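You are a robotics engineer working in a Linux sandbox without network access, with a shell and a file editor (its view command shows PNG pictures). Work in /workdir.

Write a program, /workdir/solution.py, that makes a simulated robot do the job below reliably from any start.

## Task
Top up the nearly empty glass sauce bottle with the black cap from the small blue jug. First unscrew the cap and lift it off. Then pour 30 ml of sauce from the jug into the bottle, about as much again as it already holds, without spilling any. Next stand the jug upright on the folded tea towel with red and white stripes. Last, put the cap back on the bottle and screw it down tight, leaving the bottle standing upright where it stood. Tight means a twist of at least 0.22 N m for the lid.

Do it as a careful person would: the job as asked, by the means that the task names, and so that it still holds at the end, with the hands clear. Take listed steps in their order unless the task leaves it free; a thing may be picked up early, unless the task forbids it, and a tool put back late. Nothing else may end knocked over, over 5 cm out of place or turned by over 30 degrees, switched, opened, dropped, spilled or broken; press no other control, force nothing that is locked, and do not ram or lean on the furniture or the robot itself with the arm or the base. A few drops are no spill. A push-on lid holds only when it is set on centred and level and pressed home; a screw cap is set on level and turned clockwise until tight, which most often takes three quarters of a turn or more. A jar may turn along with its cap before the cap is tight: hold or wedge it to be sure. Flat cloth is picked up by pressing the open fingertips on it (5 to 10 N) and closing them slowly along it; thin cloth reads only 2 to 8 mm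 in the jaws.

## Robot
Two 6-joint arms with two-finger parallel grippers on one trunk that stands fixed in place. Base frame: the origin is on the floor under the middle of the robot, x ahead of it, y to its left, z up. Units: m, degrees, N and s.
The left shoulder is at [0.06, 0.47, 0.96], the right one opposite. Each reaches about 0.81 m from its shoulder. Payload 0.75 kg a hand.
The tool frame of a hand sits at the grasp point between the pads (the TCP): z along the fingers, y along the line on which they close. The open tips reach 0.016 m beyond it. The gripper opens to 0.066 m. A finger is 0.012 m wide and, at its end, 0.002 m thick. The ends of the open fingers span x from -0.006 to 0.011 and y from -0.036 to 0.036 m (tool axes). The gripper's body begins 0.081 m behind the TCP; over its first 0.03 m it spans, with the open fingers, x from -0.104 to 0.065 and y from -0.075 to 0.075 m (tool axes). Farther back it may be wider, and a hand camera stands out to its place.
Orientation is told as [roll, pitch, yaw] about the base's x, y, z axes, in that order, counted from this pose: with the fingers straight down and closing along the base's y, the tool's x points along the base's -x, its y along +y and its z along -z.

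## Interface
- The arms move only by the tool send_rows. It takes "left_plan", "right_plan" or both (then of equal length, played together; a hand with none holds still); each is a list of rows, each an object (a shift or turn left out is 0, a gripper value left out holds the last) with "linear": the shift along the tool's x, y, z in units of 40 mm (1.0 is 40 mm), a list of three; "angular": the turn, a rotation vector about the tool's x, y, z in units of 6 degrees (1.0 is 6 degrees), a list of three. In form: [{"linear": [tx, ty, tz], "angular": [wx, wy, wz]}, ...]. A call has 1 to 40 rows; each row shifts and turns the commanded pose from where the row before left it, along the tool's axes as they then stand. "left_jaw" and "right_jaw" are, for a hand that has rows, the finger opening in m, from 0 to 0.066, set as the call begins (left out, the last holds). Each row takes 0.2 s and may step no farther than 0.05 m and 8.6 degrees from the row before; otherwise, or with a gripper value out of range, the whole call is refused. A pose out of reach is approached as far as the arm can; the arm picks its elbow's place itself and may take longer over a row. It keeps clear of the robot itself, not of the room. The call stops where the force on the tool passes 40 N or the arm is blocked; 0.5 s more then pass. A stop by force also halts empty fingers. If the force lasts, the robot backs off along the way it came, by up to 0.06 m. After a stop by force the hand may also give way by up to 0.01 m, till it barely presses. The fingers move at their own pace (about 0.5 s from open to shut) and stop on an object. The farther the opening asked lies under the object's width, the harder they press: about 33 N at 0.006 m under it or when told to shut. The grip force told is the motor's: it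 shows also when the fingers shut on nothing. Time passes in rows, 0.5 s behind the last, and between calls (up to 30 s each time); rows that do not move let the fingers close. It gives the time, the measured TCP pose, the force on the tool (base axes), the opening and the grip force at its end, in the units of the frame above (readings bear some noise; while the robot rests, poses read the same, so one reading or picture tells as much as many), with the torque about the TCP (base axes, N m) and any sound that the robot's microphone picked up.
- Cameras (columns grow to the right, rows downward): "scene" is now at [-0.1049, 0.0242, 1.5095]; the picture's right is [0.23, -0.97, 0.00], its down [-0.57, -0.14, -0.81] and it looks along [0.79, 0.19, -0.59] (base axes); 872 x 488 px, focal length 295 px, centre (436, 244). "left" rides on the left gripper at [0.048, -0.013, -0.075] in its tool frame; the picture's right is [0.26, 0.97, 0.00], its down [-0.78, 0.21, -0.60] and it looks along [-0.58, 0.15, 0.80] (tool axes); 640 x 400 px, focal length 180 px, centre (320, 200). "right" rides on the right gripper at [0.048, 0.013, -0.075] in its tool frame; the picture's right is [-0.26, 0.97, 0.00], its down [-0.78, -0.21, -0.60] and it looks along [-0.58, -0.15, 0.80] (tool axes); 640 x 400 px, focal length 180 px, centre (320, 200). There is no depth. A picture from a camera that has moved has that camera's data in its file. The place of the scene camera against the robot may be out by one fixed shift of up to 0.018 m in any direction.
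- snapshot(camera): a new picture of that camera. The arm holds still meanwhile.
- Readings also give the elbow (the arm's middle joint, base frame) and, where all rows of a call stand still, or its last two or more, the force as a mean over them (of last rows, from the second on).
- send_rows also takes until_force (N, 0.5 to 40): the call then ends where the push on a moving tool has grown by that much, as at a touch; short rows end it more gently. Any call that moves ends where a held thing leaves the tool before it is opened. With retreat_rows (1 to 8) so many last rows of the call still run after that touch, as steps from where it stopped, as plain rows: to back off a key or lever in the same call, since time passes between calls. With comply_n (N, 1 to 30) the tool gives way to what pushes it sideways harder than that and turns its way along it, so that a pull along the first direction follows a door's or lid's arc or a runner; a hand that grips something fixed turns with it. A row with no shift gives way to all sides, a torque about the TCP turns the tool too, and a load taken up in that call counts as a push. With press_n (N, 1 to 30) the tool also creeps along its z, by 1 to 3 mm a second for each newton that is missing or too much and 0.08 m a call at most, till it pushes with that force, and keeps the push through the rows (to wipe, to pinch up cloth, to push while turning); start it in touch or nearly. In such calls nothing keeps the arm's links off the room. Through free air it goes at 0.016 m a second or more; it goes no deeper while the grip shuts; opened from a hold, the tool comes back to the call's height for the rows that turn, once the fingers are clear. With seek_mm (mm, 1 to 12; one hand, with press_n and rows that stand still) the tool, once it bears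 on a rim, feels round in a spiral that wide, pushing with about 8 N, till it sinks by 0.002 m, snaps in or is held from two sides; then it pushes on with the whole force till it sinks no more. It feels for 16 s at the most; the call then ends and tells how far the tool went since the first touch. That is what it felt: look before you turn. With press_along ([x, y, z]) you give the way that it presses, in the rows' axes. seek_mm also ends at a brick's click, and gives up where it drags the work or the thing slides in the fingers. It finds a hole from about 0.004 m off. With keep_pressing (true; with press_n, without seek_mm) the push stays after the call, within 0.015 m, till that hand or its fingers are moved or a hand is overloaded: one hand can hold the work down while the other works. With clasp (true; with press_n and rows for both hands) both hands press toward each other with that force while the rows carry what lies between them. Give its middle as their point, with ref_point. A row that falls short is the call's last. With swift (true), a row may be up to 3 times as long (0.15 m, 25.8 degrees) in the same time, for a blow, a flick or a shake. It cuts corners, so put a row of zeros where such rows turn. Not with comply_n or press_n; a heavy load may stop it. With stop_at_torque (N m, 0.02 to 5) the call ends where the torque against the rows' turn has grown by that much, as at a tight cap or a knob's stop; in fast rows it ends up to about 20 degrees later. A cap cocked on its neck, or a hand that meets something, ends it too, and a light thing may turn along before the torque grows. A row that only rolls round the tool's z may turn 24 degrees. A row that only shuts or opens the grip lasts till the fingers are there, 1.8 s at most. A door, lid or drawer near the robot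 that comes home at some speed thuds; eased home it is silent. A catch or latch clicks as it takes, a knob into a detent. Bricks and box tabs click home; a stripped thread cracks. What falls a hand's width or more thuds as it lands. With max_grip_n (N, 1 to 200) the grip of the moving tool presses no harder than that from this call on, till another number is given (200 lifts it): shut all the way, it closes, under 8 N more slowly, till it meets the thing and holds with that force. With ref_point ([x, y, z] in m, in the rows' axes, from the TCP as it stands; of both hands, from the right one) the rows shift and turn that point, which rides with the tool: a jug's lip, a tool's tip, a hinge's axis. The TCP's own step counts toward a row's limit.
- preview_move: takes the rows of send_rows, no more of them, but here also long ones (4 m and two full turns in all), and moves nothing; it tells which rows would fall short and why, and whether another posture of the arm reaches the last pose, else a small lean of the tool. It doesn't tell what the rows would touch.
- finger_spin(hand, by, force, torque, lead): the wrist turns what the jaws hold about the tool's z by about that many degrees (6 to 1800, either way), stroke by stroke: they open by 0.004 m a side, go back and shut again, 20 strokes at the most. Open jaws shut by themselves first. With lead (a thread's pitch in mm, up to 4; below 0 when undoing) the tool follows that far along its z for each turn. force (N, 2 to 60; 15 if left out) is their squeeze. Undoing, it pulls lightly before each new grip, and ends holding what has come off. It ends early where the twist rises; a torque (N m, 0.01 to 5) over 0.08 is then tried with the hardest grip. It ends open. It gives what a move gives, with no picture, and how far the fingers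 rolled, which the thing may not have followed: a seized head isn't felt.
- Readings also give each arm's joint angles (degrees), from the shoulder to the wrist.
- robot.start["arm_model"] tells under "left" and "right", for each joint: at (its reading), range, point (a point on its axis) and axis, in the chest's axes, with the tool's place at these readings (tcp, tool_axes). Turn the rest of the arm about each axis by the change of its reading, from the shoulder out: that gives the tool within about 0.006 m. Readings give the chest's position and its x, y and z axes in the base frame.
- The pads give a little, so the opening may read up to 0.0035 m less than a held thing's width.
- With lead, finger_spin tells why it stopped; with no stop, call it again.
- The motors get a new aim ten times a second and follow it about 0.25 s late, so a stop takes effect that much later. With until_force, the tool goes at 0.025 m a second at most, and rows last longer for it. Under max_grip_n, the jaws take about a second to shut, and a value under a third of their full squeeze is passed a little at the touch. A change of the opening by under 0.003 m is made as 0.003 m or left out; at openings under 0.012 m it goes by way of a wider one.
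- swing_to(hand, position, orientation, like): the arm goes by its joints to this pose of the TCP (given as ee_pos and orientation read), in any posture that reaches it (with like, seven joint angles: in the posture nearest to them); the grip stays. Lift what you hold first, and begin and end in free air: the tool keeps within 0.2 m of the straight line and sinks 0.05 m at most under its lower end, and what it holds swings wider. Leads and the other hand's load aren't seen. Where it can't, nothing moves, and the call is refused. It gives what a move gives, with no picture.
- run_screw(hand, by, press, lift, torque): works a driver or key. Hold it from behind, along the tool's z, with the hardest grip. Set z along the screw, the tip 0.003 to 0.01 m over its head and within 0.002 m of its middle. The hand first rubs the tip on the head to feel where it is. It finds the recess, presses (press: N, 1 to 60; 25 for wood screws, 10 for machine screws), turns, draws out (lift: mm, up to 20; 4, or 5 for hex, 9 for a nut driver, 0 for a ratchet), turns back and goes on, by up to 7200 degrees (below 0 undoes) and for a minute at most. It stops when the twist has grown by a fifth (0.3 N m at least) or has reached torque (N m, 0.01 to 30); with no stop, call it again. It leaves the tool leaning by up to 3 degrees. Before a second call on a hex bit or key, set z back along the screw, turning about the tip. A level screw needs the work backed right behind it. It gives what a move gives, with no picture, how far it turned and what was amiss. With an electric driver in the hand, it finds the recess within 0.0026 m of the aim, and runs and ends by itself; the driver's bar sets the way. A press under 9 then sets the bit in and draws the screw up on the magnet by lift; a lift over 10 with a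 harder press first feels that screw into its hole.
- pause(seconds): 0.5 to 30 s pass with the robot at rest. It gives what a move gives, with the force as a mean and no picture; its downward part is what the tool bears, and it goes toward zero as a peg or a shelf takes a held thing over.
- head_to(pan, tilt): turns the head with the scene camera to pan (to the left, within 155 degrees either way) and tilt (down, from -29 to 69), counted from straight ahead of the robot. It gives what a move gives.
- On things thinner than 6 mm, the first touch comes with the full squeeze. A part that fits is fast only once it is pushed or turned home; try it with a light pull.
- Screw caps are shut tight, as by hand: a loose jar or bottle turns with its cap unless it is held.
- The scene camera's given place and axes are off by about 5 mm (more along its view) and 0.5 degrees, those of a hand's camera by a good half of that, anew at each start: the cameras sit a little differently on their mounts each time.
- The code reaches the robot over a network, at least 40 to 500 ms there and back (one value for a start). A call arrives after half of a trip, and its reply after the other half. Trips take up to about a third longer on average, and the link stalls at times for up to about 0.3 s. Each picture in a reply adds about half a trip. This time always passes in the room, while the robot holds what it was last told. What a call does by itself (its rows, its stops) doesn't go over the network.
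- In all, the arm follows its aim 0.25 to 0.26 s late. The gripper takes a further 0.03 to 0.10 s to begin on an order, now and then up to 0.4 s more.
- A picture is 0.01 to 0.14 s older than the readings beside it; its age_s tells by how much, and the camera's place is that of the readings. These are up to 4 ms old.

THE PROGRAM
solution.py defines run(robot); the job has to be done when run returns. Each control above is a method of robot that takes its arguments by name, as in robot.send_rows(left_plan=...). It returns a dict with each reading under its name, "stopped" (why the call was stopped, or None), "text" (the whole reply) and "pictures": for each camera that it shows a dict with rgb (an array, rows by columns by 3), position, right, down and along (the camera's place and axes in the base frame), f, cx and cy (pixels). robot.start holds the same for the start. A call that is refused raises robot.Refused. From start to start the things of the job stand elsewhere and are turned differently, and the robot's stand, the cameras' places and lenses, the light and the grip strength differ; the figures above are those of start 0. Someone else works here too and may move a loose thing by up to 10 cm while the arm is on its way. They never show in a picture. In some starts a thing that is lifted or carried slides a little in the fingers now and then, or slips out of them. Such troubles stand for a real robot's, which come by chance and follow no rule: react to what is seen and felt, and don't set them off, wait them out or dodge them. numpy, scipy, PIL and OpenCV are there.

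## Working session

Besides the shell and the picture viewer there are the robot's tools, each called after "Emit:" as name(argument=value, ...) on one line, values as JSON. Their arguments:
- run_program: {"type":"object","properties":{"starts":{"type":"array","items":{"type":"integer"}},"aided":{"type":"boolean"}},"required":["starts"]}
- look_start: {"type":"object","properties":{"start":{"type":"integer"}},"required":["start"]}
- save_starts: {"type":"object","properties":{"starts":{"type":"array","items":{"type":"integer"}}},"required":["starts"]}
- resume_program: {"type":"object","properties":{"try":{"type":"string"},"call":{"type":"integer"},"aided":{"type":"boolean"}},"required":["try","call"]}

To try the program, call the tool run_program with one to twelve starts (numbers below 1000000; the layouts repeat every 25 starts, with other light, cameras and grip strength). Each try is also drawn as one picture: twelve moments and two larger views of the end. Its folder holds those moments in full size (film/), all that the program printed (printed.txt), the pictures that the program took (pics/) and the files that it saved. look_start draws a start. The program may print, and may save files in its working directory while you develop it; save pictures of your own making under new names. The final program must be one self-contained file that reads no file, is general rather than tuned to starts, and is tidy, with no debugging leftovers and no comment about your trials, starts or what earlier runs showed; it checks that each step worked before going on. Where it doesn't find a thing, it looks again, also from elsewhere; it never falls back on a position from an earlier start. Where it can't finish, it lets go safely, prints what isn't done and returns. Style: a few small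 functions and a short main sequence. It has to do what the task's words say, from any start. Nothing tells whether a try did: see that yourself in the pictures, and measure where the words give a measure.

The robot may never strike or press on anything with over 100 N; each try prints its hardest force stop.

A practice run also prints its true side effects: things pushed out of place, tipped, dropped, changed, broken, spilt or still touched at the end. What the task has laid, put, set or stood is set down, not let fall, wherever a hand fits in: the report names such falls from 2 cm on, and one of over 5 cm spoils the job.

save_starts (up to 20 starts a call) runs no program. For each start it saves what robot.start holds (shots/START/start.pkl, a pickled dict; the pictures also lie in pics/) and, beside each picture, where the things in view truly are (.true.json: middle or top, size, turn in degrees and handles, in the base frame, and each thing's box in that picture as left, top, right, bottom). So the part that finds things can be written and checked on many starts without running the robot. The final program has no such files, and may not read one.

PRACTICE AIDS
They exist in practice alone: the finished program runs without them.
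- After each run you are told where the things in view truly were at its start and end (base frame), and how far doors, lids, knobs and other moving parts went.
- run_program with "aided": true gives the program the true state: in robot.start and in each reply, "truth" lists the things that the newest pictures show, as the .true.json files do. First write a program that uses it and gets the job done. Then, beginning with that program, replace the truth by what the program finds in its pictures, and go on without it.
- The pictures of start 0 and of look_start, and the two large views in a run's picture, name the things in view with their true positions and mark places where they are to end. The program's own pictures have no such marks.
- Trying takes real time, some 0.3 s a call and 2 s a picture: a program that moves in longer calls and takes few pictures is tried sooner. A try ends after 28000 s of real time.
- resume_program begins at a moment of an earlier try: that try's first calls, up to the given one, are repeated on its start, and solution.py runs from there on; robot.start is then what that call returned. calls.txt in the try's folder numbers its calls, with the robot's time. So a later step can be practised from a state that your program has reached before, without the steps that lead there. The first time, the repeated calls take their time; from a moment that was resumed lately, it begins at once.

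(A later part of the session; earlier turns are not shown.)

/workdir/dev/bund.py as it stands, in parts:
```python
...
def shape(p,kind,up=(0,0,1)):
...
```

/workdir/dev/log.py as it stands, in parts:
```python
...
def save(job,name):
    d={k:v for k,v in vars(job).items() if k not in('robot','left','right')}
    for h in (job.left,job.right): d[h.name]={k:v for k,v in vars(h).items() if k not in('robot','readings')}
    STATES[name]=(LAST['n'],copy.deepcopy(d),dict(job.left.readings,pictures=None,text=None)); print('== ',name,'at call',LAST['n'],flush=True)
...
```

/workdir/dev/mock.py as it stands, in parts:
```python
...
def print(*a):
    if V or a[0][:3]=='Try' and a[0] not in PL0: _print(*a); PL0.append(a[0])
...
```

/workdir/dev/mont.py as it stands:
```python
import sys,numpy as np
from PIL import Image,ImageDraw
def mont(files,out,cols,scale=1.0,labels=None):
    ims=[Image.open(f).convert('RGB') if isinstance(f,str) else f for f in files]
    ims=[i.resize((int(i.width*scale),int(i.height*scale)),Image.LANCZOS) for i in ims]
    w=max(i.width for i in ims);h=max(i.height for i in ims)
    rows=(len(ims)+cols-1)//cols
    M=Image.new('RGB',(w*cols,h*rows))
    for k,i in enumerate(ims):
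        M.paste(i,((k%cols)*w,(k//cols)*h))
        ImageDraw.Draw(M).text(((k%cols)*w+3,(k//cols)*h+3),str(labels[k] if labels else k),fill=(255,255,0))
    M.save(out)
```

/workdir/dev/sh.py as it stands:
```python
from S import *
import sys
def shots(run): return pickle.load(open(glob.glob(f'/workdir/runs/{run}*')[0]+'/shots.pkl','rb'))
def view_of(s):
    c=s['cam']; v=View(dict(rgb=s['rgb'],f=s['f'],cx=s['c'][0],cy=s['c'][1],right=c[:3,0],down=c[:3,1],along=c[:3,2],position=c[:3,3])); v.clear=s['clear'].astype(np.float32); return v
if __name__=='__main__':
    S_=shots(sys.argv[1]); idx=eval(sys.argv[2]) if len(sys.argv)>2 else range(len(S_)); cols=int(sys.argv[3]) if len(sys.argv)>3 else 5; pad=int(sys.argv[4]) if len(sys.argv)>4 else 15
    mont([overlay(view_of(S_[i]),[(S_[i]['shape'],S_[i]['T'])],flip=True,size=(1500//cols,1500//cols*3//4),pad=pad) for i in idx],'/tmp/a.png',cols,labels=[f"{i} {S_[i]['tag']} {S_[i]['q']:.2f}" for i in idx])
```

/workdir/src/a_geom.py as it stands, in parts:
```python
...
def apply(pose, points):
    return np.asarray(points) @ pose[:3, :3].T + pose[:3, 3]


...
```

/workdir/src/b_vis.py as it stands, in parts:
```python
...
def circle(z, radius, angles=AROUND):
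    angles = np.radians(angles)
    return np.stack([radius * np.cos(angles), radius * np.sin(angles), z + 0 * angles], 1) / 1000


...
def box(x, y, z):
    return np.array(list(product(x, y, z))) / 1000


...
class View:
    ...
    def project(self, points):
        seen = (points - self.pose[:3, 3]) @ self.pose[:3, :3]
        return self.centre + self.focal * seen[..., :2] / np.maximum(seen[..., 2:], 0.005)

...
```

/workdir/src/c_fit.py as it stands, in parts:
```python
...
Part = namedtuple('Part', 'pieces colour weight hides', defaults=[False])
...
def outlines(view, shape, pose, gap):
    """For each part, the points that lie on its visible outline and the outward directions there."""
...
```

```bash
cd /workdir; cut -c1-220 runs/029_start7/printed.txt
```

```text
==  lift_bottle at call 0
[1] #0 lift_bottle/fetch_bottle/seek scene q0.44 [503.  47.] -59 
plan take the bottle [0, 22] [1.1 1.  1.7]
[4] #1 lift_bottle/fetch_bottle q0.43 [ -5 -17  -6] [-2  2 -1] 
[8] #2 lift_bottle/fetch_bottle q0.33 [ 7  4 -3] [0 1 0] 
[13] lift_bottle/fetch_bottle left grip 0.0238 hot s[509  32 999]y35.0t1 cream[511 155 965]y-178.0t0 lid[ 509   31 1079]y35.0t1
[16] #3 lift_bottle/fetch_bottle/check q0.32 [ 3 -2  3] [-1 -3  3] 
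[23] #4 lift_bottle q0.38 [ 5 -1 -1] [ 3 -2  3] 
[25] #5 lift_bottle q0.39 [0 2 0] [1 0 1] 
[28] lift_bottle right grip 0.0464 hot s[ 305   64 1139]y-2.0t3 cream[511 155 965]y-178.0t0 lid[ 304   59 1219]y-2.0t3
[29] lift_bottle/let_go left grip 0.0656 hot s[ 304   64 1139]y-2.0t3 cream[511 155 965]y-178.0t0 lid[ 303   59 1218]y-2.0t3
[32] #6 lift_bottle/check q0.33 [0 3 1] [-1  0 -1] 
==  move_jug at call 33
[34] #7 move_jug/seek scene q0.55 [526. 170.] 2 
plan move the jug [array([0.36, 0.14]), 15, 1] [1.3 2.6 1.5 1.6 0.4 0.8]
[37] #8 move_jug q0.54 [-6 -3  5] [-2  3  0] 
[42] #9 move_jug q0.53 [ 7  0 -2] [0 0 0] 
[46] #10 move_jug q0.51 [0 2 1] [-1  0  0] 
[49] move_jug left grip 0.0609 hot s[ 355 -359 1230]y-42.0t1 cream[511 155 965]y-179.0t0 lid[ 355 -361 1309]y-42.0t1
[53] #11 move_jug/check q0.43 [2 1 0] [1 1 0] 
[57] #12 move_jug/check q0.42 [1 0 0] [ 1  0 -1] 
[71] move_jug/set_down/let_go left grip 0.066 hot s[ 355 -359 1230]y-42.0t1 cream[348 117 965]y-165.0t0 lid[ 355 -361 1310]y-42.0t1
[75] #13 move_jug/seek scene q0.60 [365. 136.] 16 
plan take the jug's handle [1] [2.7 1.4 1.7]
==  unscrew at call 75
[81] #14 unscrew/grip_cap/offer/check q0.30 [ 0 -1  0] [0 1 2] 
[82] #15 unscrew/grip_cap q0.25 [-9 -5 14] [ 0  1 -5] 
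[85] #16 unscrew/grip_cap q0.27 [ 1 -1 -3] [-1  0 -1] 
[88] #17 unscrew/grip_cap q0.26 [1 1 0] [0 0 0] 
[90] unscrew/grip_cap left grip 0.0286 hot s[ 277   76 1127]y1.0t28 cream[348 117 965]y-165.0t0 lid[ 260  110 1197]y1.0t28
[91] #18 unscrew/grip_cap/check q0.29 [ 1  1 -1] [0 0 0] 
rise 0.015041258030378035
==  stand_bottle at call 99
[100] #19 stand_bottle/seek scene q0.60 [365. 136.] 16 
plan take the jug's handle [1] [2.7 1.4 1.7]
[103] #20 stand_bottle/check q0.31 [-2 -1  0] [ 0  0 -1] 
[117] stand_bottle/set_down/let_go right grip 0.066 hot s[452  24 999]y-45.0t0 cream[348 117 965]y-165.0t0 lid[ 298  473 1150]y-141.0t2
==  pour at call 120
[121] #21 pour/fetch_jug/seek scene q0.60 [365. 136.] 16 
plan take the jug's handle [1] [2.7 1.1 1.7]
[124] #22 pour/fetch_jug q0.44 [8 8 0] [-3  1 -1] 
[127] #23 pour/fetch_jug q0.42 [-4  2  2] [ 0 -2 -2] 
[129] #24 pour/fetch_jug q0.29 [ 0 -1  1] [0 0 1] 
[132] pour/fetch_jug right grip 0.0088 hot s[452  24 999]y-45.0t0 cream[347 118 965]y-168.0t0 lid[ 298  473 1150]y-141.0t2
[135] #25 pour/fetch_jug/check q0.30 [ 1 -4 -3] [ 0  1 -1] 
[139] #26 pour/seek scene q0.35 [448.  38.] -131 
[143] #27 pour/watch q0.37 [ 8 -3 15] [-2 -2 -5] 
[145] #28 pour/watch q0.37 [ 0  0 -1] [ 0  0 -1] 
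[151] #29 pour/trickle q0.42 [ 2 15 -3] [-5  7  3] 
pour 21.6 30.0 lip [-29.2  14.9  73.1] [-7.7 23.6  2.4] next 23.5
[155] #30 pour/trickle q0.34 [0 0 4] [ 0 -1  0] 
pour 22.0 29.4 lip [ 0.1 -0.9 44.8] [ 0.7 22.5 -0.3] next 27.0
[160] #31 pour/trickle q0.38 [-1  1 -2] [ 0 -1  0] 
pour 21.4 30.3 lip [-1.7 -1.5 17.2] [ 0.4 26.  -0.5] next 30.5
[165] #32 pour/trickle q0.39 [-1  0  0] [0 0 0] 
pour 21.4 30.3 lip [-2.   0.1 17.5] [ 0.3 30.5 -0.1] next 34.0
[169] #33 pour/trickle q0.39 [0 0 2] [0 0 0] 
pour 21.4 30.3 lip [ 0.6 -0.5 18.6] [ 0.2 33.8 -0.1] next 37.5
[172] #34 pour/trickle q0.39 [ 0 -1  0] [0 0 0] 
pour 21.4 30.3 lip [ 0.3 -0.9 14.9] [ 0.1 37.7 -0.1] next 41.0
[175] #35 pour/trickle q0.39 [-1 -1  0] [0 0 0] 
pour 21.4 30.3 lip [-0.1 -1.8 14.4] [ 0.3 41.  -0.1] next 44.5
[179] #36 pour/trickle q0.41 [ 0 -2  1] [0 0 0] 
pour 21.2 30.6 lip [-1.4 -2.2 14.8] [-0.1 44.4  0.1] next 48.0
[184] #37 pour/trickle q0.44 [0 0 0] [0 0 0] 
pour 21.2 30.6 lip [-1.8 -0.6 14.2] [ 0.3 48.2 -0.1] next 51.5
[187] #38 pour/trickle q0.46 [0 0 1] [0 0 0] 
pour 24.2 26.1 lip [-0.5  0.4 14.1] [ 0.3 51.2 -0.5] next 55.0
[190] #39 pour/trickle q0.46 [0 0 0] [0 0 0] 
pour 36.6 7.4 lip [-0.6  1.5 13.2] [ 0.1 55.  -0. ] next 57.56395348837212
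[196] #40 pour/trickle q0.47 [0 0 0] [ 0 -1 -1] 
pour 36.4 7.7 lip [-2.1  2.1 15.9] [ 1.  57.3  0.1] next 60.23325581395355
[202] #41 pour/trickle q0.51 [0 0 1] [0 0 0] 
pour 36.6 7.4 lip [-1.7 -0.5 14.2] [ 0.3 60.4  0.1] next 62.79720930232567
[206] #42 pour/trickle q0.49 [0 0 0] [0 0 0] 
pour 36.2 8.0 lip [-2.9  0.9 13.1] [ 0.  62.9  0.3] next 65.57186046511639
[209] #43 pour/trickle q0.52 [0 0 0] [0 0 0] 
pour 37.2 6.4 lip [-2.3  1.3 14. ] [ 0.2 65.5  0.3] next 67.8197674418606
[212] #44 pour/trickle q0.48 [0 0 1] [0 0 0] 
pour 39.4 3.1 lip [-1.8  1.  14.4] [-0.2 67.9  0.5] next 68.90883720930249
==  rest_jug at call 227
[228] #45 rest_jug/seek scene q0.34 [449.  39.] -131 
[229] #46 rest_jug/check q0.34 [-1 -2  0] [-1  1 -4] 
plan stand the jug on the towel [array([ 0.5 , -0.12]), 30] [1.1 0.8 3.  1.1 2. ]
[246] rest_jug/set_down/let_go right grip 0.0321 hot s[452  24 999]y-45.0t0 cream[ 488 -143  981]y-154.0t0 lid[ 299  473 1151]y-141.0t2
[250] #47 rest_jug scene q0.59 [ 499. -118.] 26 [-1.  2. -0.]
==  screw_on at call 250
[251] #48 screw_on/fetch_open_bottle/seek scene q0.34 [448.  38.] -131 
plan take the open bottle [80] [3.5 0.1 2.4]
[254] #49 screw_on/fetch_open_bottle q0.28 [ 2 -4 -2] [ 0 -1  3] 
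[259] #50 screw_on/fetch_open_bottle q0.25 [0 3 0] [ -2   1 -10] 
[264] #51 screw_on/fetch_open_bottle q0.29 [0 1 0] [-1  0  9] 
[268] screw_on/fetch_open_bottle right grip 0.0466 hot s[454  23 999]y-45.0t1 cream[ 499 -118  961]y174.0t96 lid[ 299  473 1151]y-141.0t2
[271] #52 screw_on/fetch_open_bottle/check q0.41 [0 2 0] [ 1 -1  1] 
[283] #53 screw_on/seat_cap/offer/check q0.30 [0 0 0] [ 0  0 -1] 
[286] #54 screw_on/seat_cap q0.36 [-7 -4 13] [ 0  1 -4] 
[288] #55 screw_on/seat_cap q0.33 [1 1 0] [ 0  0 -1] 
[290] #56 screw_on/seat_cap q0.35 [ 0  1 -1] [0 0 0] 
touch -3.846028293529508 -2.6216430086286326 sunk 9.90354615464728
[297] screw_on/roll/send ['stopped in row 16 (left hand): the held thing left the tool; the commanded pose is now the measured one']
turned 275.2019103025766 False [-0.07, 0.08, 0.0]
rise 0.016563355976268124
[302] screw_on/withdraw/let_go left grip 0.0477 hot s[ 286   66 1126]y-7.0t36 cream[ 499 -118  961]y174.0t96 lid[ 273  112 1193]y160.0t36
Trying to put the cap back on and screw it tight: the cap is not tight.
[304] recover/let_go left grip 0.0477 hot s[ 285   66 1126]y-7.0t36 cream[ 499 -118  961]y174.0t96 lid[ 273  112 1193]y160.0t36
==  screw_on at call 306
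[309] #57 screw_on/grip_cap/offer/check q0.25 [ 1 -3  3] [-5  0 -4] 
[310] #58 screw_on/grip_cap q0.29 [-11  -9  18] [-5  1 -6] 
[315] #59 screw_on/grip_cap q0.29 [ 5  0 -4] [2 0 1] 
[319] #60 screw_on/grip_cap q0.27 [1 3 1] [-1  0  1] 
[321] screw_on/grip_cap left grip 0.0282 hot s[ 285   66 1124]y-7.0t36 cream[ 499 -118  961]y174.0t96 lid[ 271  112 1191]y161.0t36
[322] #61 screw_on/grip_cap/check q0.23 [1 1 0] [0 0 1] 
[322] #62 screw_on/grip_cap/check q0.26 [2 0 0] [-1 -1  2] 
[324] screw_on/roll/send ['stopped in row 8 (left hand): the torque grew by the amount asked; the commanded pose is now the measured one']
turned 550.3372266619383 True [-0.1, -0.04, -0.07]
rise 0.00041731060597727243
[327] screw_on/withdraw/let_go left grip 0.0482 hot s[ 282   68 1127]y-9.0t36 cream[ 499 -118  961]y174.0t96 lid[ 269  112 1192]y-126.0t36
==  return_bottle at call 329
[332] #63 return_bottle/check q0.30 [ 0 -3 -1] [-3  0 23] 
[334] #64 return_bottle q0.14 [40 20 -1] [-2  0 -5] 
[334] #65 return_bottle q0.14 [34 25  0] [-3  1 23] 
Trying to stand the bottle where it stood: the left hand does not see its thing where it should be.
[335] recover/let_go left grip 0.066 hot s[ 300   56 1136]y-11.0t3 cream[ 499 -118  961]y174.0t96 lid[ 302   60 1216]y-117.0t3
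==  return_bottle at call 338
[340] #66 return_bottle/check q0.31 [0 0 0] [ 0  0 10] 
[342] #67 return_bottle q0.25 [ 14 -15 -10] [ 0 -1  9] 
[342] #68 return_bottle q0.25 [ 14 -14 -10] [-1 -2 10] 
[345] #69 return_bottle q0.25 [-4  8  8] [0 0 7] 
[345] #70 return_bottle q0.23 [-4  9  8] [-1 -3  7] 
[347] return_bottle left grip 0.024 hot s[ 301   58 1138]y-11.0t2 cream[ 499 -118  961]y174.0t96 lid[ 303   56 1217]y-117.0t2
[348] return_bottle/let_go right grip 0.0658 hot s[ 301   58 1138]y-11.0t2 cream[ 499 -118  961]y174.0t96 lid[ 303   56 1217]y-117.0t2
[353] #71 return_bottle/check q0.22 [-1  3  5] [-1  0  0] 
[353] #72 return_bottle/check q0.20 [ 2 11  6] [11 -2  1] 
[364] return_bottle/set_down/let_go left grip 0.0656 hot s[488  23 999]y17.0t0 cream[ 499 -118  961]y174.0t96 lid[ 488   23 1078]y-90.0t0
[368] #73 return_bottle scene q0.40 [484.  37.] -75 [-20. -10.  -0.]
Done.
calls 368 clock 1016.4 real 6994 {'snapshot': 230.7, 'send_rows': 6160.0, 'pause': 229.0} cpu 261 00:03:56
```

View /workdir/runs/029_start7/film.png

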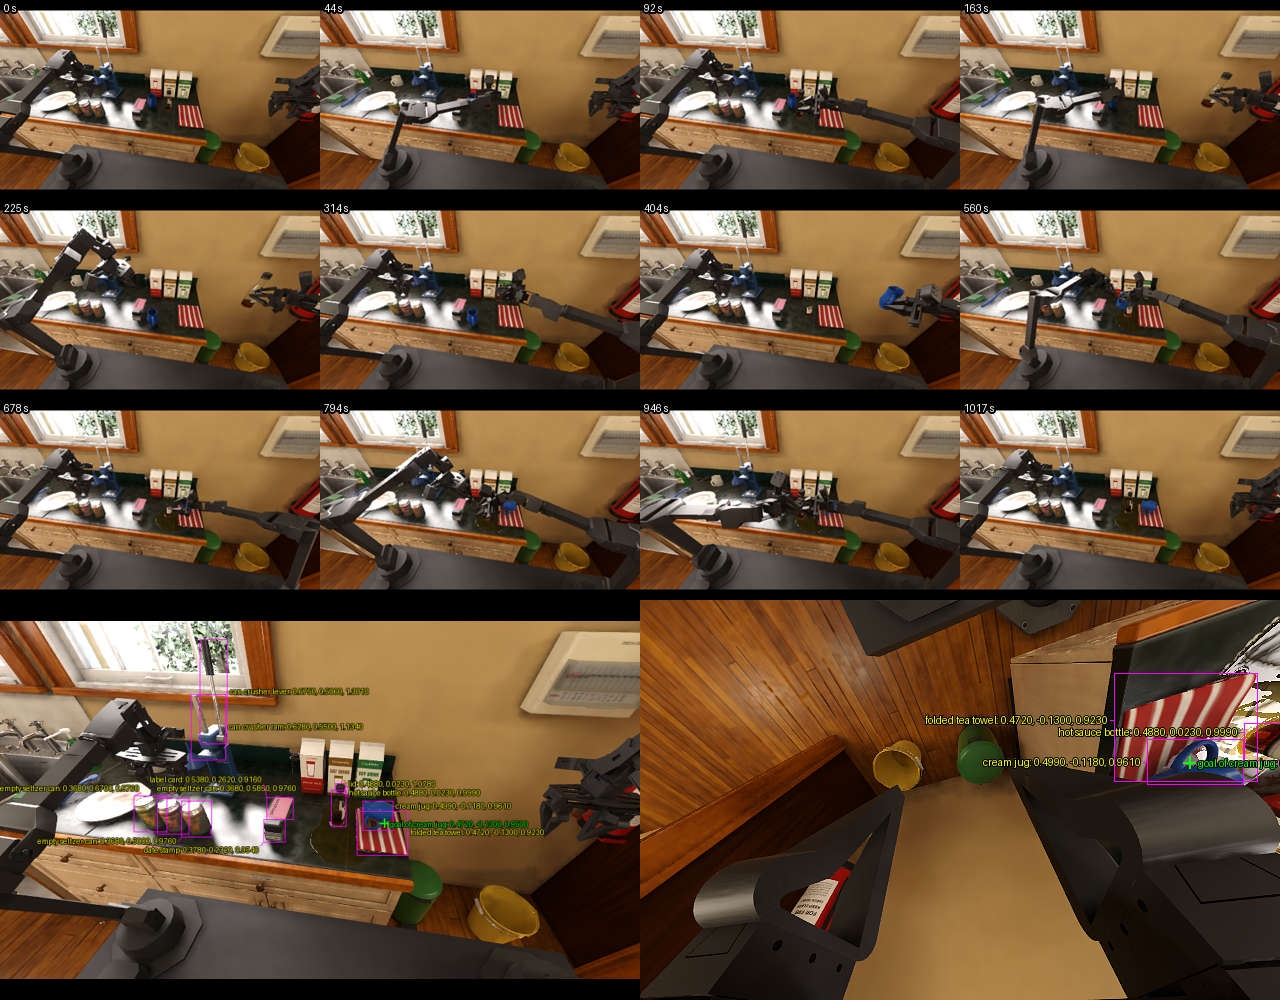

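```bash
cd /workdir; cat > dev/crop.py <<'E'
from sh import *
S_=shots(sys.argv[1]); idx=eval(sys.argv[2]); cols=int(sys.argv[3]); x0,y0,x1,y1=eval(sys.argv[4]); z=float(sys.argv[5])
ims=[]
for i in idx:
    im=cv2.resize(np.ascontiguousarray(S_[i]['rgb'][y0:y1,x0:x1]),None,fx=z,fy=z,interpolation=cv2.INTER_CUBIC)
    if len(sys.argv)>6: im=np.ascontiguousarray(im[::-1,::-1])
    cv2.putText(im,str(i),(3,15),0,.5,(255,255,0),1); ims.append(im)
while len(ims)%cols: ims.append(ims[0]*0)
Image.fromarray(np.vstack([np.hstack(ims[k:k+cols]) for k in range(0,len(ims),cols)])).save('/tmp/a.png')
E
python3 dev/crop.py 029_start7 "[29,37,39,44]" 2 "0,0,640,400" 1.1; cat dev/S.py; for s in 0 1 13; do grep -A16 '==  pour' runs/029_start$s/printed.txt | head -14 | cut -c1-200; done
```

```text
import os,json,pickle,glob
from PIL import Image,ImageDraw
for _f in ('a_geom','b_vis','c_fit','d_scene','f_plan'):
    if os.path.exists(f'/workdir/src/{_f}.py'): exec(compile(open(f'/workdir/src/{_f}.py').read(),_f,'exec'))
from mont import mont
np.set_printoptions(suppress=True,linewidth=200,precision=4)
def load(f):
    d=json.load(open(f[:-4]+'.json')); d['rgb']=np.array(Image.open(f).convert('RGB')); return d
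def rpy(o,p): return shift(*p)@turn(z=o[2])@turn(y=o[1])@turn(x=o[0])@turn(y=180)
NOM={1:put(turn(-31.14,-23.99,72.45),np.array([.0482,-.0128,-.0747])),-1:put(turn(-25.67,-33.38,100.81),np.array([.0482,.0128,-.0747]))}
def tool_of(pic,side): return View(pic).pose@inv(NOM[side])
def truth(s):
    t=json.load(open(f'/workdir/shots/{s}/pics/000_scene.true.json'))['things']; g=lambda n:[x for x in t if x['name']==n][0]
    b,j,w=g('hot sauce bottle'),g('cream jug'),g('folded tea towel')
    return dict(bottle=shift(*b['centre'][:2],.915)@turn(z=b['yaw']-90),jug=shift(*j['centre'][:2],.915)@turn(z=j['yaw']+180)@shift(.018),towel=shift(*w['centre'][:2],.932)@turn(z=w['yaw']))
def overlay(view,items,k=3,pad=25,gamma=.7,flip=False,size=None):
    U=[view.project(P) for sh,T in items for _,P,_ in outlines(view,[Part(*p) for p in sh],T,2.5)]; A=np.vstack(U)
    h,w=view.rgb.shape[:2]; lo=np.clip(A.min(0)-pad,0,[w-20,h-20]).astype(int); hi=np.clip(A.max(0)+pad,20,[w,h]).astype(int)
    if size: k=min(size[0]/(hi-lo)[0],size[1]/(hi-lo)[1])
    im=Image.fromarray((255*(view.rgb/255)**gamma*(.75+.25*view.clear[...,None])).astype(np.uint8)).crop((*lo,*hi)).resize(tuple(((hi-lo)*k).astype(int)),Image.BICUBIC); d=ImageDraw.Draw(im)
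    for i,u in enumerate(U):
        for x,y in (u-lo)*k: d.rectangle([x-.6,y-.6,x+.4,y+.4],fill=[(0,255,0),(255,0,255),(0,255,255),(255,255,0)][i%4])
    return im.rotate(180) if flip else im
==  pour at call 109
[110] #21 pour/fetch_jug/seek scene q0.51 [505. 101.] -29 
plan take the jug's handle [1] [1.9 0.8 0.8]
[113] #22 pour/fetch_jug q0.58 [  6  -6 -10] [-2  1  1] 
[115] #23 pour/fetch_jug q0.44 [ 4 10  2] [-1  0  0] 
[120] #24 pour/fetch_jug q0.30 [-2  0  0] [0 0 1] 
[125] pour/fetch_jug right grip 0.0092 hot s[ 463 -244  999]y13.0t0 cream[510 114 965]y151.0t0 lid[ 298  467 1146]y-127.0t1
[130] #25 pour/fetch_jug/check q0.37 [ 0  0 -4] [4 2 3] 
[131] pour/fetch_jug/park/hoist/carry/move/follow/send ['stopped in row 5 (right hand): the force on the tool passed its limit at 40 N (the readings are from after the stop); the commanded pose is now
Trying to pour 30 ml into the bottle: the right hand was stopped: stopped in row 5 (right hand): the force on the tool passed its limit at 40 N (the readings are from after the stop); the commanded po
==  pour at call 131
[132] pour/fetch_jug/park/hoist/carry/move/follow/send ['stopped in row 5 (right hand): the force on the tool passed its limit at 40 N (the readings are from after the stop); the commanded pose is now
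Trying to pour 30 ml into the bottle: the right hand was stopped: stopped in row 5 (right hand): the force on the tool passed its limit at 40 N (the readings are from after the stop); the commanded po
==  pour at call 132
==  pour at call 119
[120] #22 pour/fetch_jug/seek scene q0.55 [556. 104.] -1 
plan take the jug's handle [1] [2.  0.6 0.7]
[123] #23 pour/fetch_jug q0.60 [12 -2  2] [-1  2 -1] 
[125] #24 pour/fetch_jug q0.44 [ 5 -6  1] [ 0  0 -1] 
[130] #25 pour/fetch_jug q0.35 [-1 -1  0] [0 0 2] 
[132] pour/fetch_jug right grip 0.0094 hot s[354 107 999]y84.0t0 cream[554 101 965]y178.0t1 lid[ 294  477 1154]y-5.0t3
[135] pour/fetch_jug/move/follow/send ['stopped in row 3 (right hand): the force on the tool passed its limit at 40 N (the readings are from after the stop); the commanded pose is now the measured one
Trying to pour 30 ml into the bottle: the right hand was stopped: stopped in row 3 (right hand): the force on the tool passed its limit at 40 N (the readings are from after the stop); the commanded po
==  pour at call 135
[136] pour/fetch_jug/park/hoist/carry/move/follow/send ['stopped in row 4 (right hand): the force on the tool passed its limit at 40 N (the readings are from after the stop); the commanded pose is now
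Trying to pour 30 ml into the bottle: the right hand was stopped: stopped in row 4 (right hand): the force on the tool passed its limit at 40 N (the readings are from after the stop); the commanded po
==  pour at call 136
[137] pour/fetch_jug/park/hoist/carry/move/follow/send ['stopped in row 4 (right hand): the force on the tool passed its limit at 40 N (the readings are from after the stop); the commanded pose is now
==  pour at call 107
[108] #21 pour/fetch_jug/seek scene q0.50 [419. 134.] -33 
plan take the jug's handle [1] [2.2 1.9 0.9]
[111] #22 pour/fetch_jug q0.65 [15  4  8] [-1 -1  1] 
[116] #23 pour/fetch_jug q0.46 [-7  8 -3] [0 1 2] 
[119] #24 pour/fetch_jug q0.37 [-1 -1 -1] [0 0 1] 
[121] pour/fetch_jug right grip 0.0088 hot s[382 -31 999]y-66.0t0 cream[390 145 965]y149.0t0 lid[ 299  473 1148]y-132.0t3
[126] #25 pour/fetch_jug/check q0.37 [-2 -5 -4] [ 0  3 -2] 
[127] pour/fetch_jug/park/hoist/carry/move/follow/send ['stopped in row 5 (right hand): the force on the tool passed its limit at 40 N (the readings are from after the stop); the commanded pose is now
Trying to pour 30 ml into the bottle: the right hand was stopped: stopped in row 5 (right hand): the force on the tool passed its limit at 40 N (the readings are from after the stop); the commanded po
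==  pour at call 127
[128] pour/fetch_jug/park/hoist/carry/move/follow/send ['stopped in row 4 (right hand): the force on the tool passed its limit at 40 N (the readings are from after the stop); the commanded pose is now
Trying to pour 30 ml into the bottle: the right hand was stopped: stopped in row 4 (right hand): the force on the tool passed its limit at 40 N (the readings are from after the stop); the commanded po
==  pour at call 128
```

View /tmp/a.png

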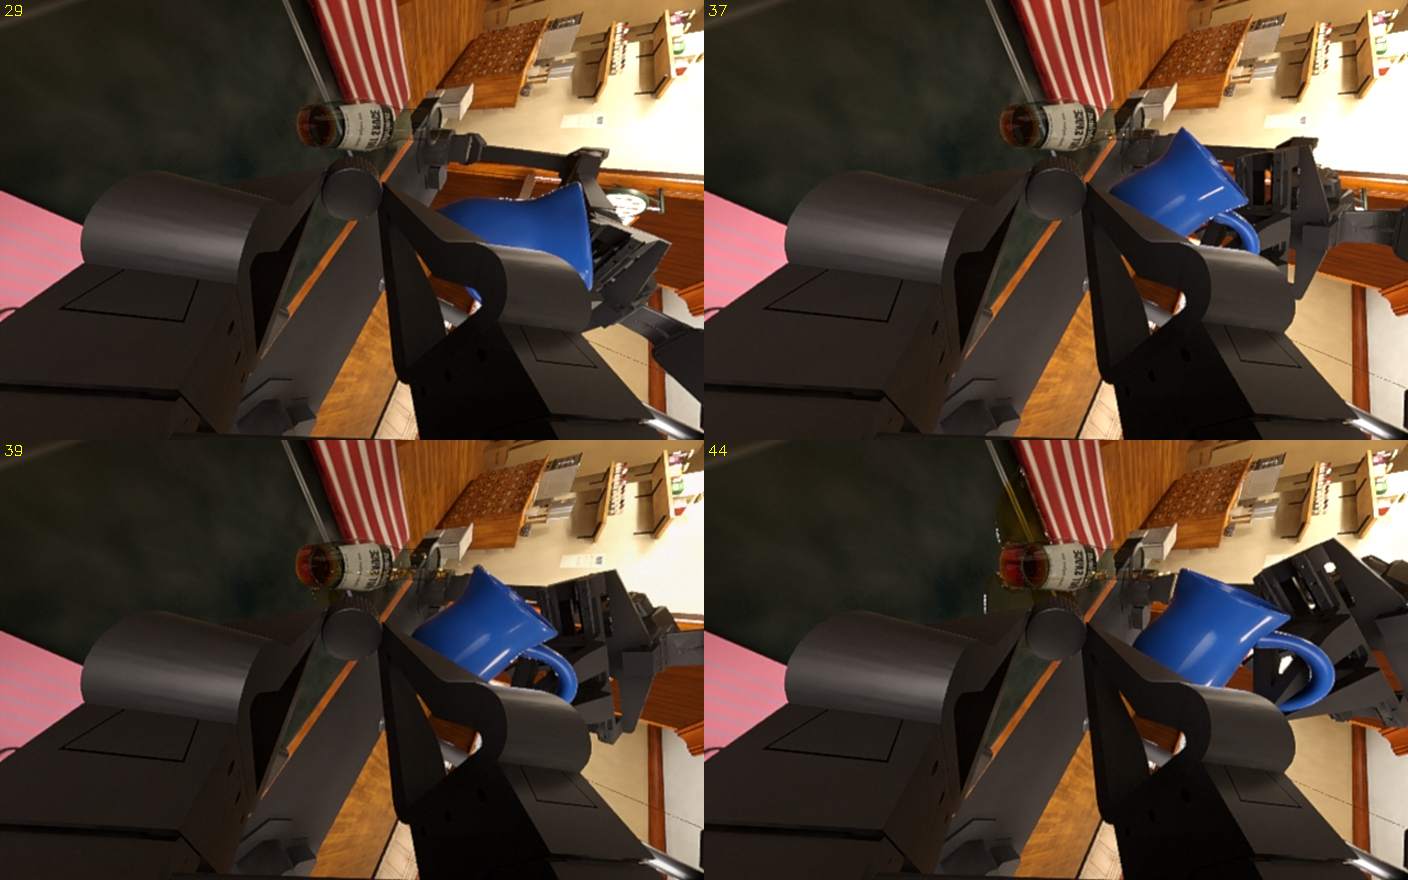

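```bash
cd /workdir; cat > dev/pz.py <<'E'
from sh import *
S_=shots(sys.argv[1]); idx=eval(sys.argv[2]); bi=int(sys.argv[3]); cols=int(sys.argv[4]); z=float(sys.argv[5]); ims=[]
for i in idx:
    s=S_[i]; v=view_of(s); B=S_[bi]['T']; pts=v.project(apply(B,box((-35,35),(-35,35),(-10,200)))); lo=np.maximum(pts.min(0),0).astype(int); hi=pts.max(0).astype(int)
    if not ims: L,H=lo,hi
    im=cv2.resize(np.ascontiguousarray((255*(s['rgb'][L[1]:H[1],L[0]:H[0]]/255)**.7).astype(np.uint8)),None,fx=z,fy=z,interpolation=cv2.INTER_CUBIC)
    if i==idx[0] or len(sys.argv)>6:
      for sh,T,c in((S_[bi]['shape'],B,(0,255,0)),(s['shape'],s['T'],(255,0,255))):
        for _,P,_ in outlines(v,[Part(*p) for p in sh],T,2.5):
            for u in (v.project(P)-L)*z: cv2.circle(im,tuple(u.astype(int)),1,c,-1)
    cv2.putText(im,str(i),(3,15),0,.5,(255,255,0),1); ims.append(im)
while len(ims)%cols: ims.append(ims[0]*0)
Image.fromarray(np.vstack([np.hstack(ims[k:k+cols]) for k in range(0,len(ims),cols)])).save('/tmp/a.png')
E
python3 dev/pz.py 029_start7 "[36,37,38,39,40,41,42,44]" 28 2 3.6
```

```text
(no output)
```

View /tmp/a.png

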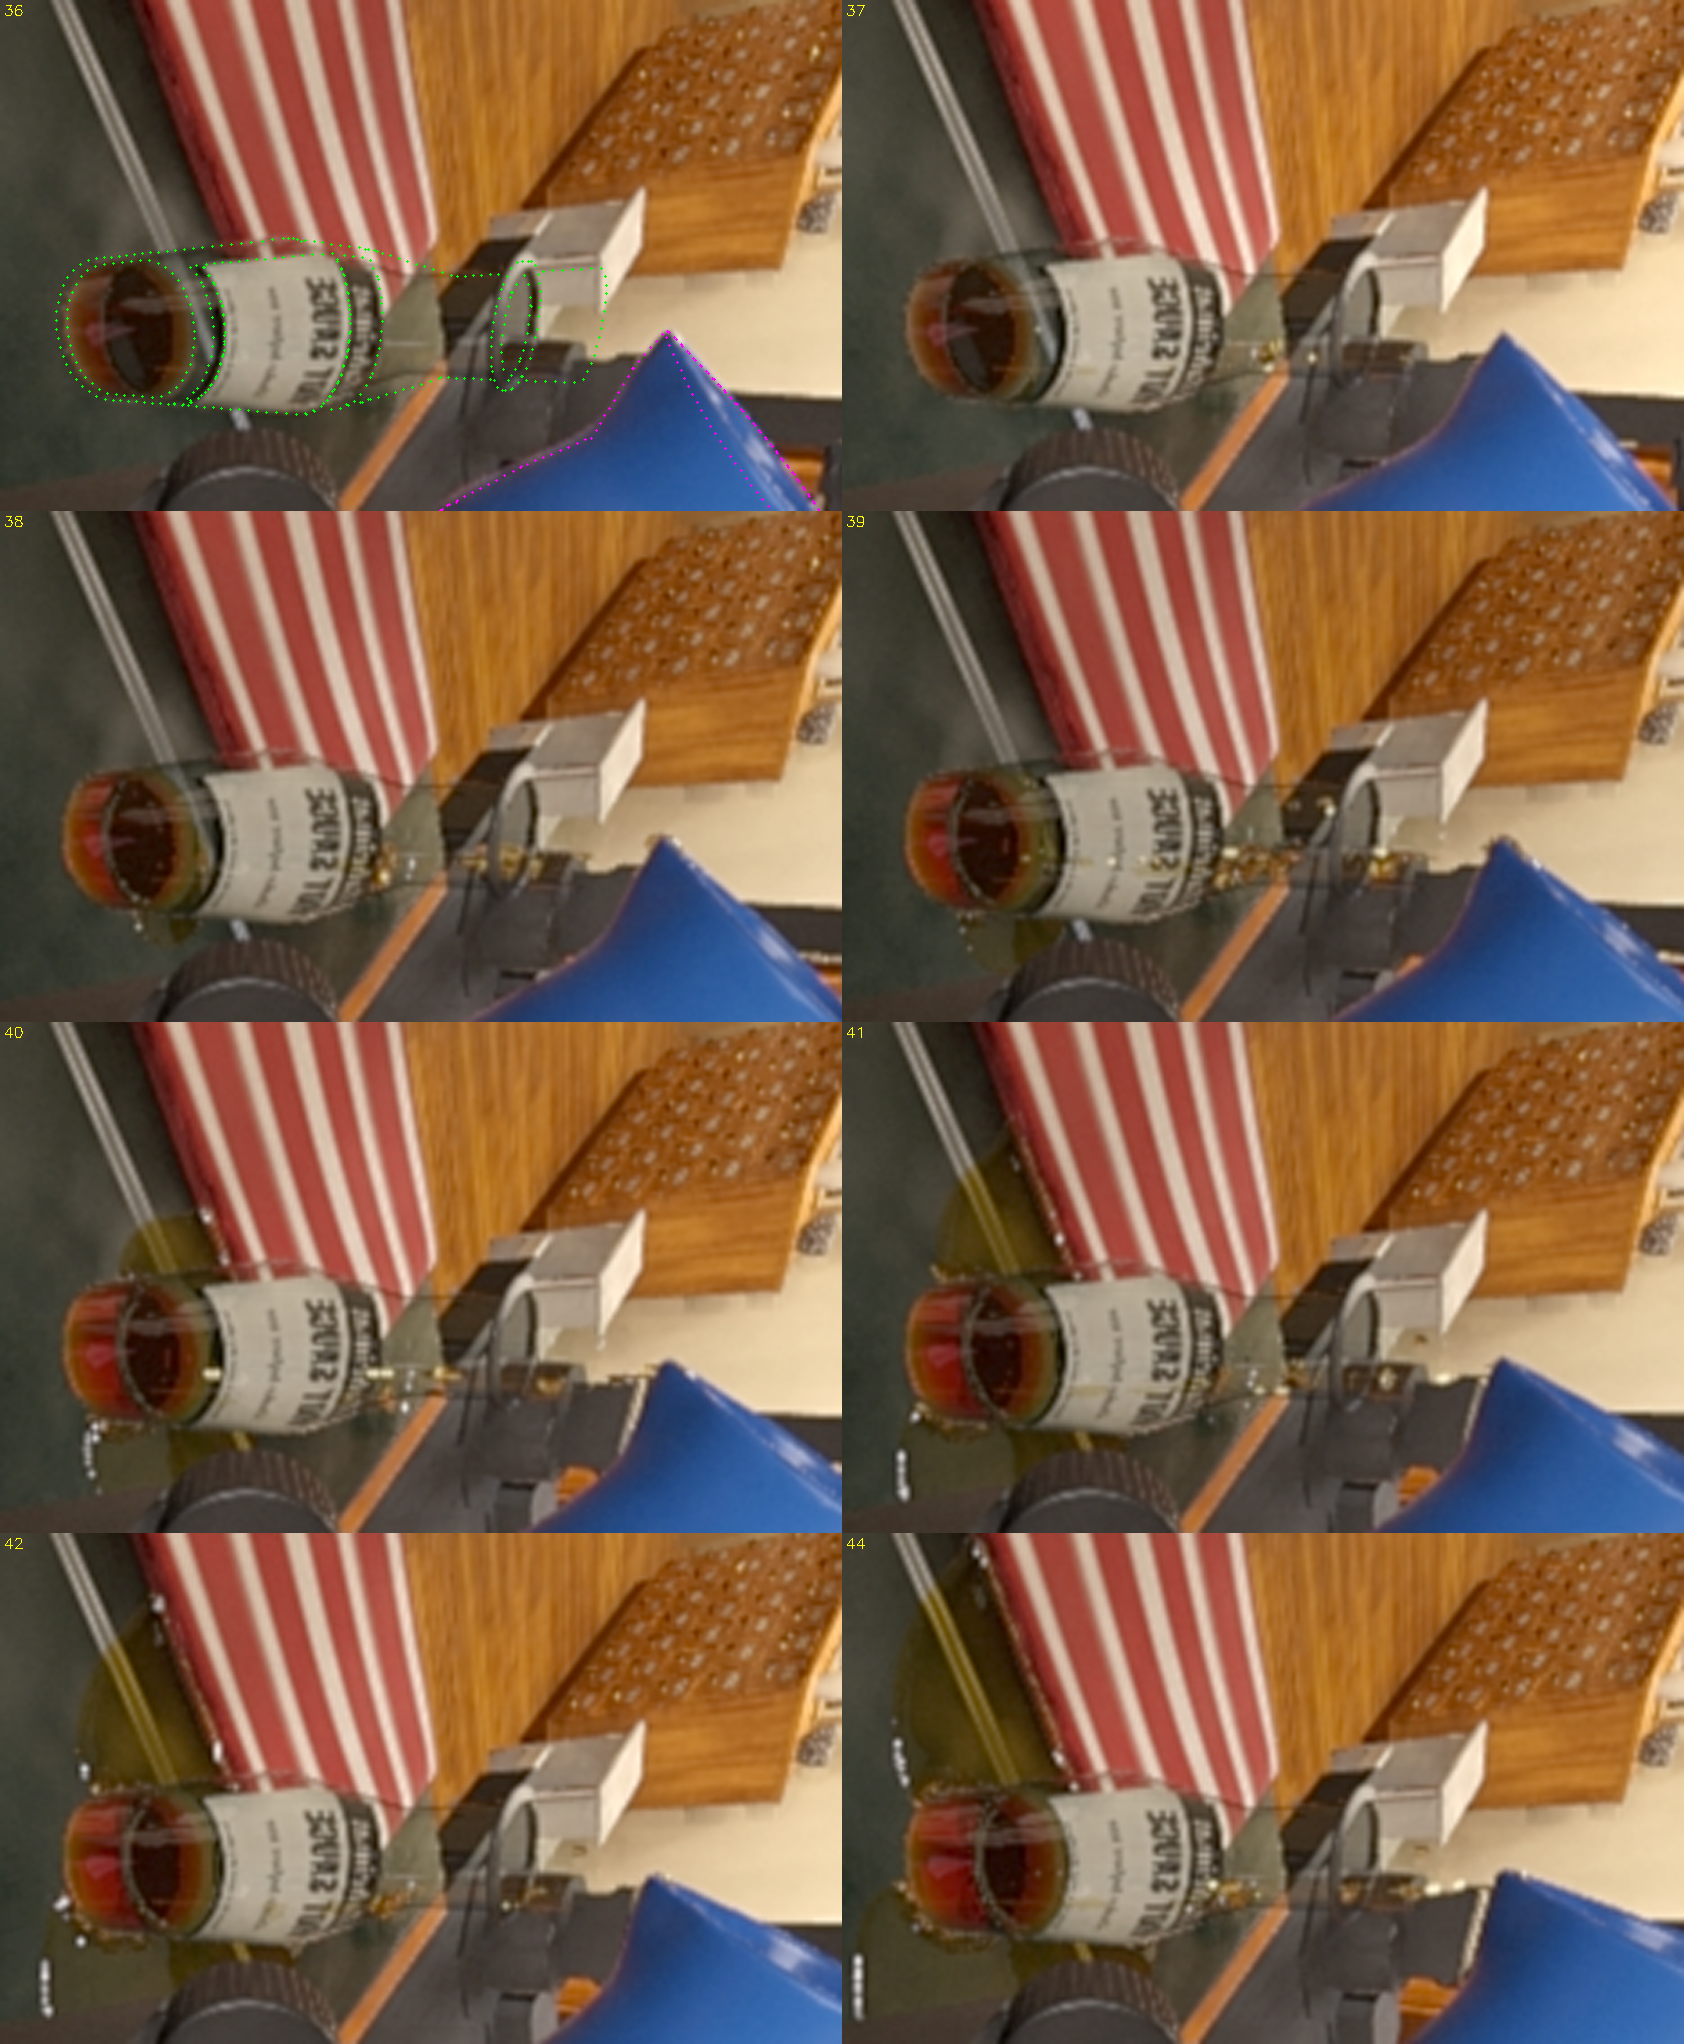

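```bash
cd /workdir; cat > dev/x1.py <<'E'
from sh import *
S_=shots('029_start7')
print([t for t in S_[39]['truth'] if t['name'] in('cream jug','hot sauce bottle')])
for s in (0,1,13,2,4,6,7,11):
    S_=shots(f'029_start{s}')
    for x in S_:
        if x['tag']=='pour' and x['args'][:1]==(0.01,) or (s==1 and x is S_[-1]):
            r=x['readings']; print(s,r['right_joint angles'],r['right_ft_force'],r['right_moment'],r['right_ee_pos'])
E
python3 dev/x1.py; ls runs/029_start0; tail -8 runs/029_start0/calls.txt | cut -c1-300
```

```text
[{'name': 'hot sauce bottle', 'centre': [0.452, 0.024, 0.999], 'size': [0.048, 0.048, 0.168], 'yaw': -45.0, 'tilt': 0, 'foot_top_z': [0.915, 1.083]}, {'name': 'cream jug', 'centre': [0.385, 0.058, 1.111], 'size': [0.115, 0.075, 0.1], 'yaw': 146.0, 'tilt': 53, 'foot_top_z': [1.035, 1.187], 'handles': [[0.367, 0.069, 1.162]]}]
0 [58.3, 48.0, 0.0, 48.5, -22.2, 25.0, -7.1] [4.7, 7.5, -8.6] [0.0, 0.33, -0.06] [0.4714, 0.1361, 0.9843]
1 [43.8, 43.6, 0.0, 57.7, 53.6, 32.6, -92.0] [3.1, 3.3, -1.3] [-0.06, -0.07, -0.01] [0.5034, 0.0745, 0.9823]
13 [73.1, 43.9, 0.0, 58.3, -54.2, 30.9, 31.1] [3.8, 12.9, -8.8] [-0.14, 0.38, -0.38] [0.3425, 0.1749, 0.9764]
2 [74.3, 28.3, 0.0, 81.7, -69.4, 46.5, 64.5] [4.1, 16.5, -4.4] [0.07, 0.27, -0.3] [0.35, 0.0596, 0.9979]
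4 [73.7, 17.8, 0.0, 98.8, -81.7, 26.0, 63.6] [2.3, 5.7, -7.5] [0.17, 0.27, 0.06] [0.3035, 0.0542, 1.0016]
6 [70.3, 2.8, 0.0, 121.4, -84.7, 49.9, 143.8] [-0.8, 2.9, -9.0] [-0.38, -0.24, -0.22] [0.3451, -0.1253, 1.0045]
7 [59.9, 26.7, 0.0, 84.9, 67.2, 26.8, -111.4] [3.4, 3.4, -7.9] [-0.07, 0.44, 0.28] [0.299, 0.1078, 0.9931]
11 [78.2, 32.6, 0.0, 74.6, -66.5, 30.0, 46.4] [-0.4, 1.7, -8.5] [-0.05, 0.17, -0.38] [0.2837, 0.1492, 1.0027]
calls.txt
film
film.png
pics
printed.txt
shots.pkl
solution.py
states.pkl
times.txt
128 423.5 s send_rows
129 425.4 s send_rows
130 425.9 s snapshot
131 430.3 s send_rows
132 432.2 s send_rows
133 433.8 s send_rows
134 435.8 s send_rows
135 437.7 s send_rows
```

```bash
cd /workdir; cat > dev/mix.py <<'E'
from sh import *
ims=[]; z=float(sys.argv[3]) if len(sys.argv)>3 else 1; cols=int(sys.argv[2])
for run,i in eval(sys.argv[1]):
    s=shots(run)[i]; v=view_of(s); im=cv2.resize((255*(s['rgb']/255)**.7).astype(np.uint8),(int(640*z),int(400*z)),interpolation=cv2.INTER_CUBIC); k=np.array([640,400])*z/s['rgb'].shape[1::-1]
    for _,P,_ in outlines(v,[Part(*p) for p in s['shape']],s['T'],4):
        for u in v.project(P)*k: cv2.circle(im,tuple(u.astype(int)),1,(0,255,0),-1)
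    cv2.putText(im,f"{run} {i} {s['q']:.2f}",(3,15),0,.5,(255,255,0),1); ims.append(im)
while len(ims)%cols: ims.append(ims[0]*0)
Image.fromarray(np.vstack([np.hstack(ims[k:k+cols]) for k in range(0,len(ims),cols)])).save('/tmp/b.png')
E
sed -i "s|runs/{run}\*'|runs/{run}' if 'start' in run else f'/workdir/runs/{run}*'|" dev/sh.py; python3 dev/mix.py "[('029_start2',39),('029_start6',44),('029_start11',30),('029_start7',64)]" 2
```

```text
(no output)
```

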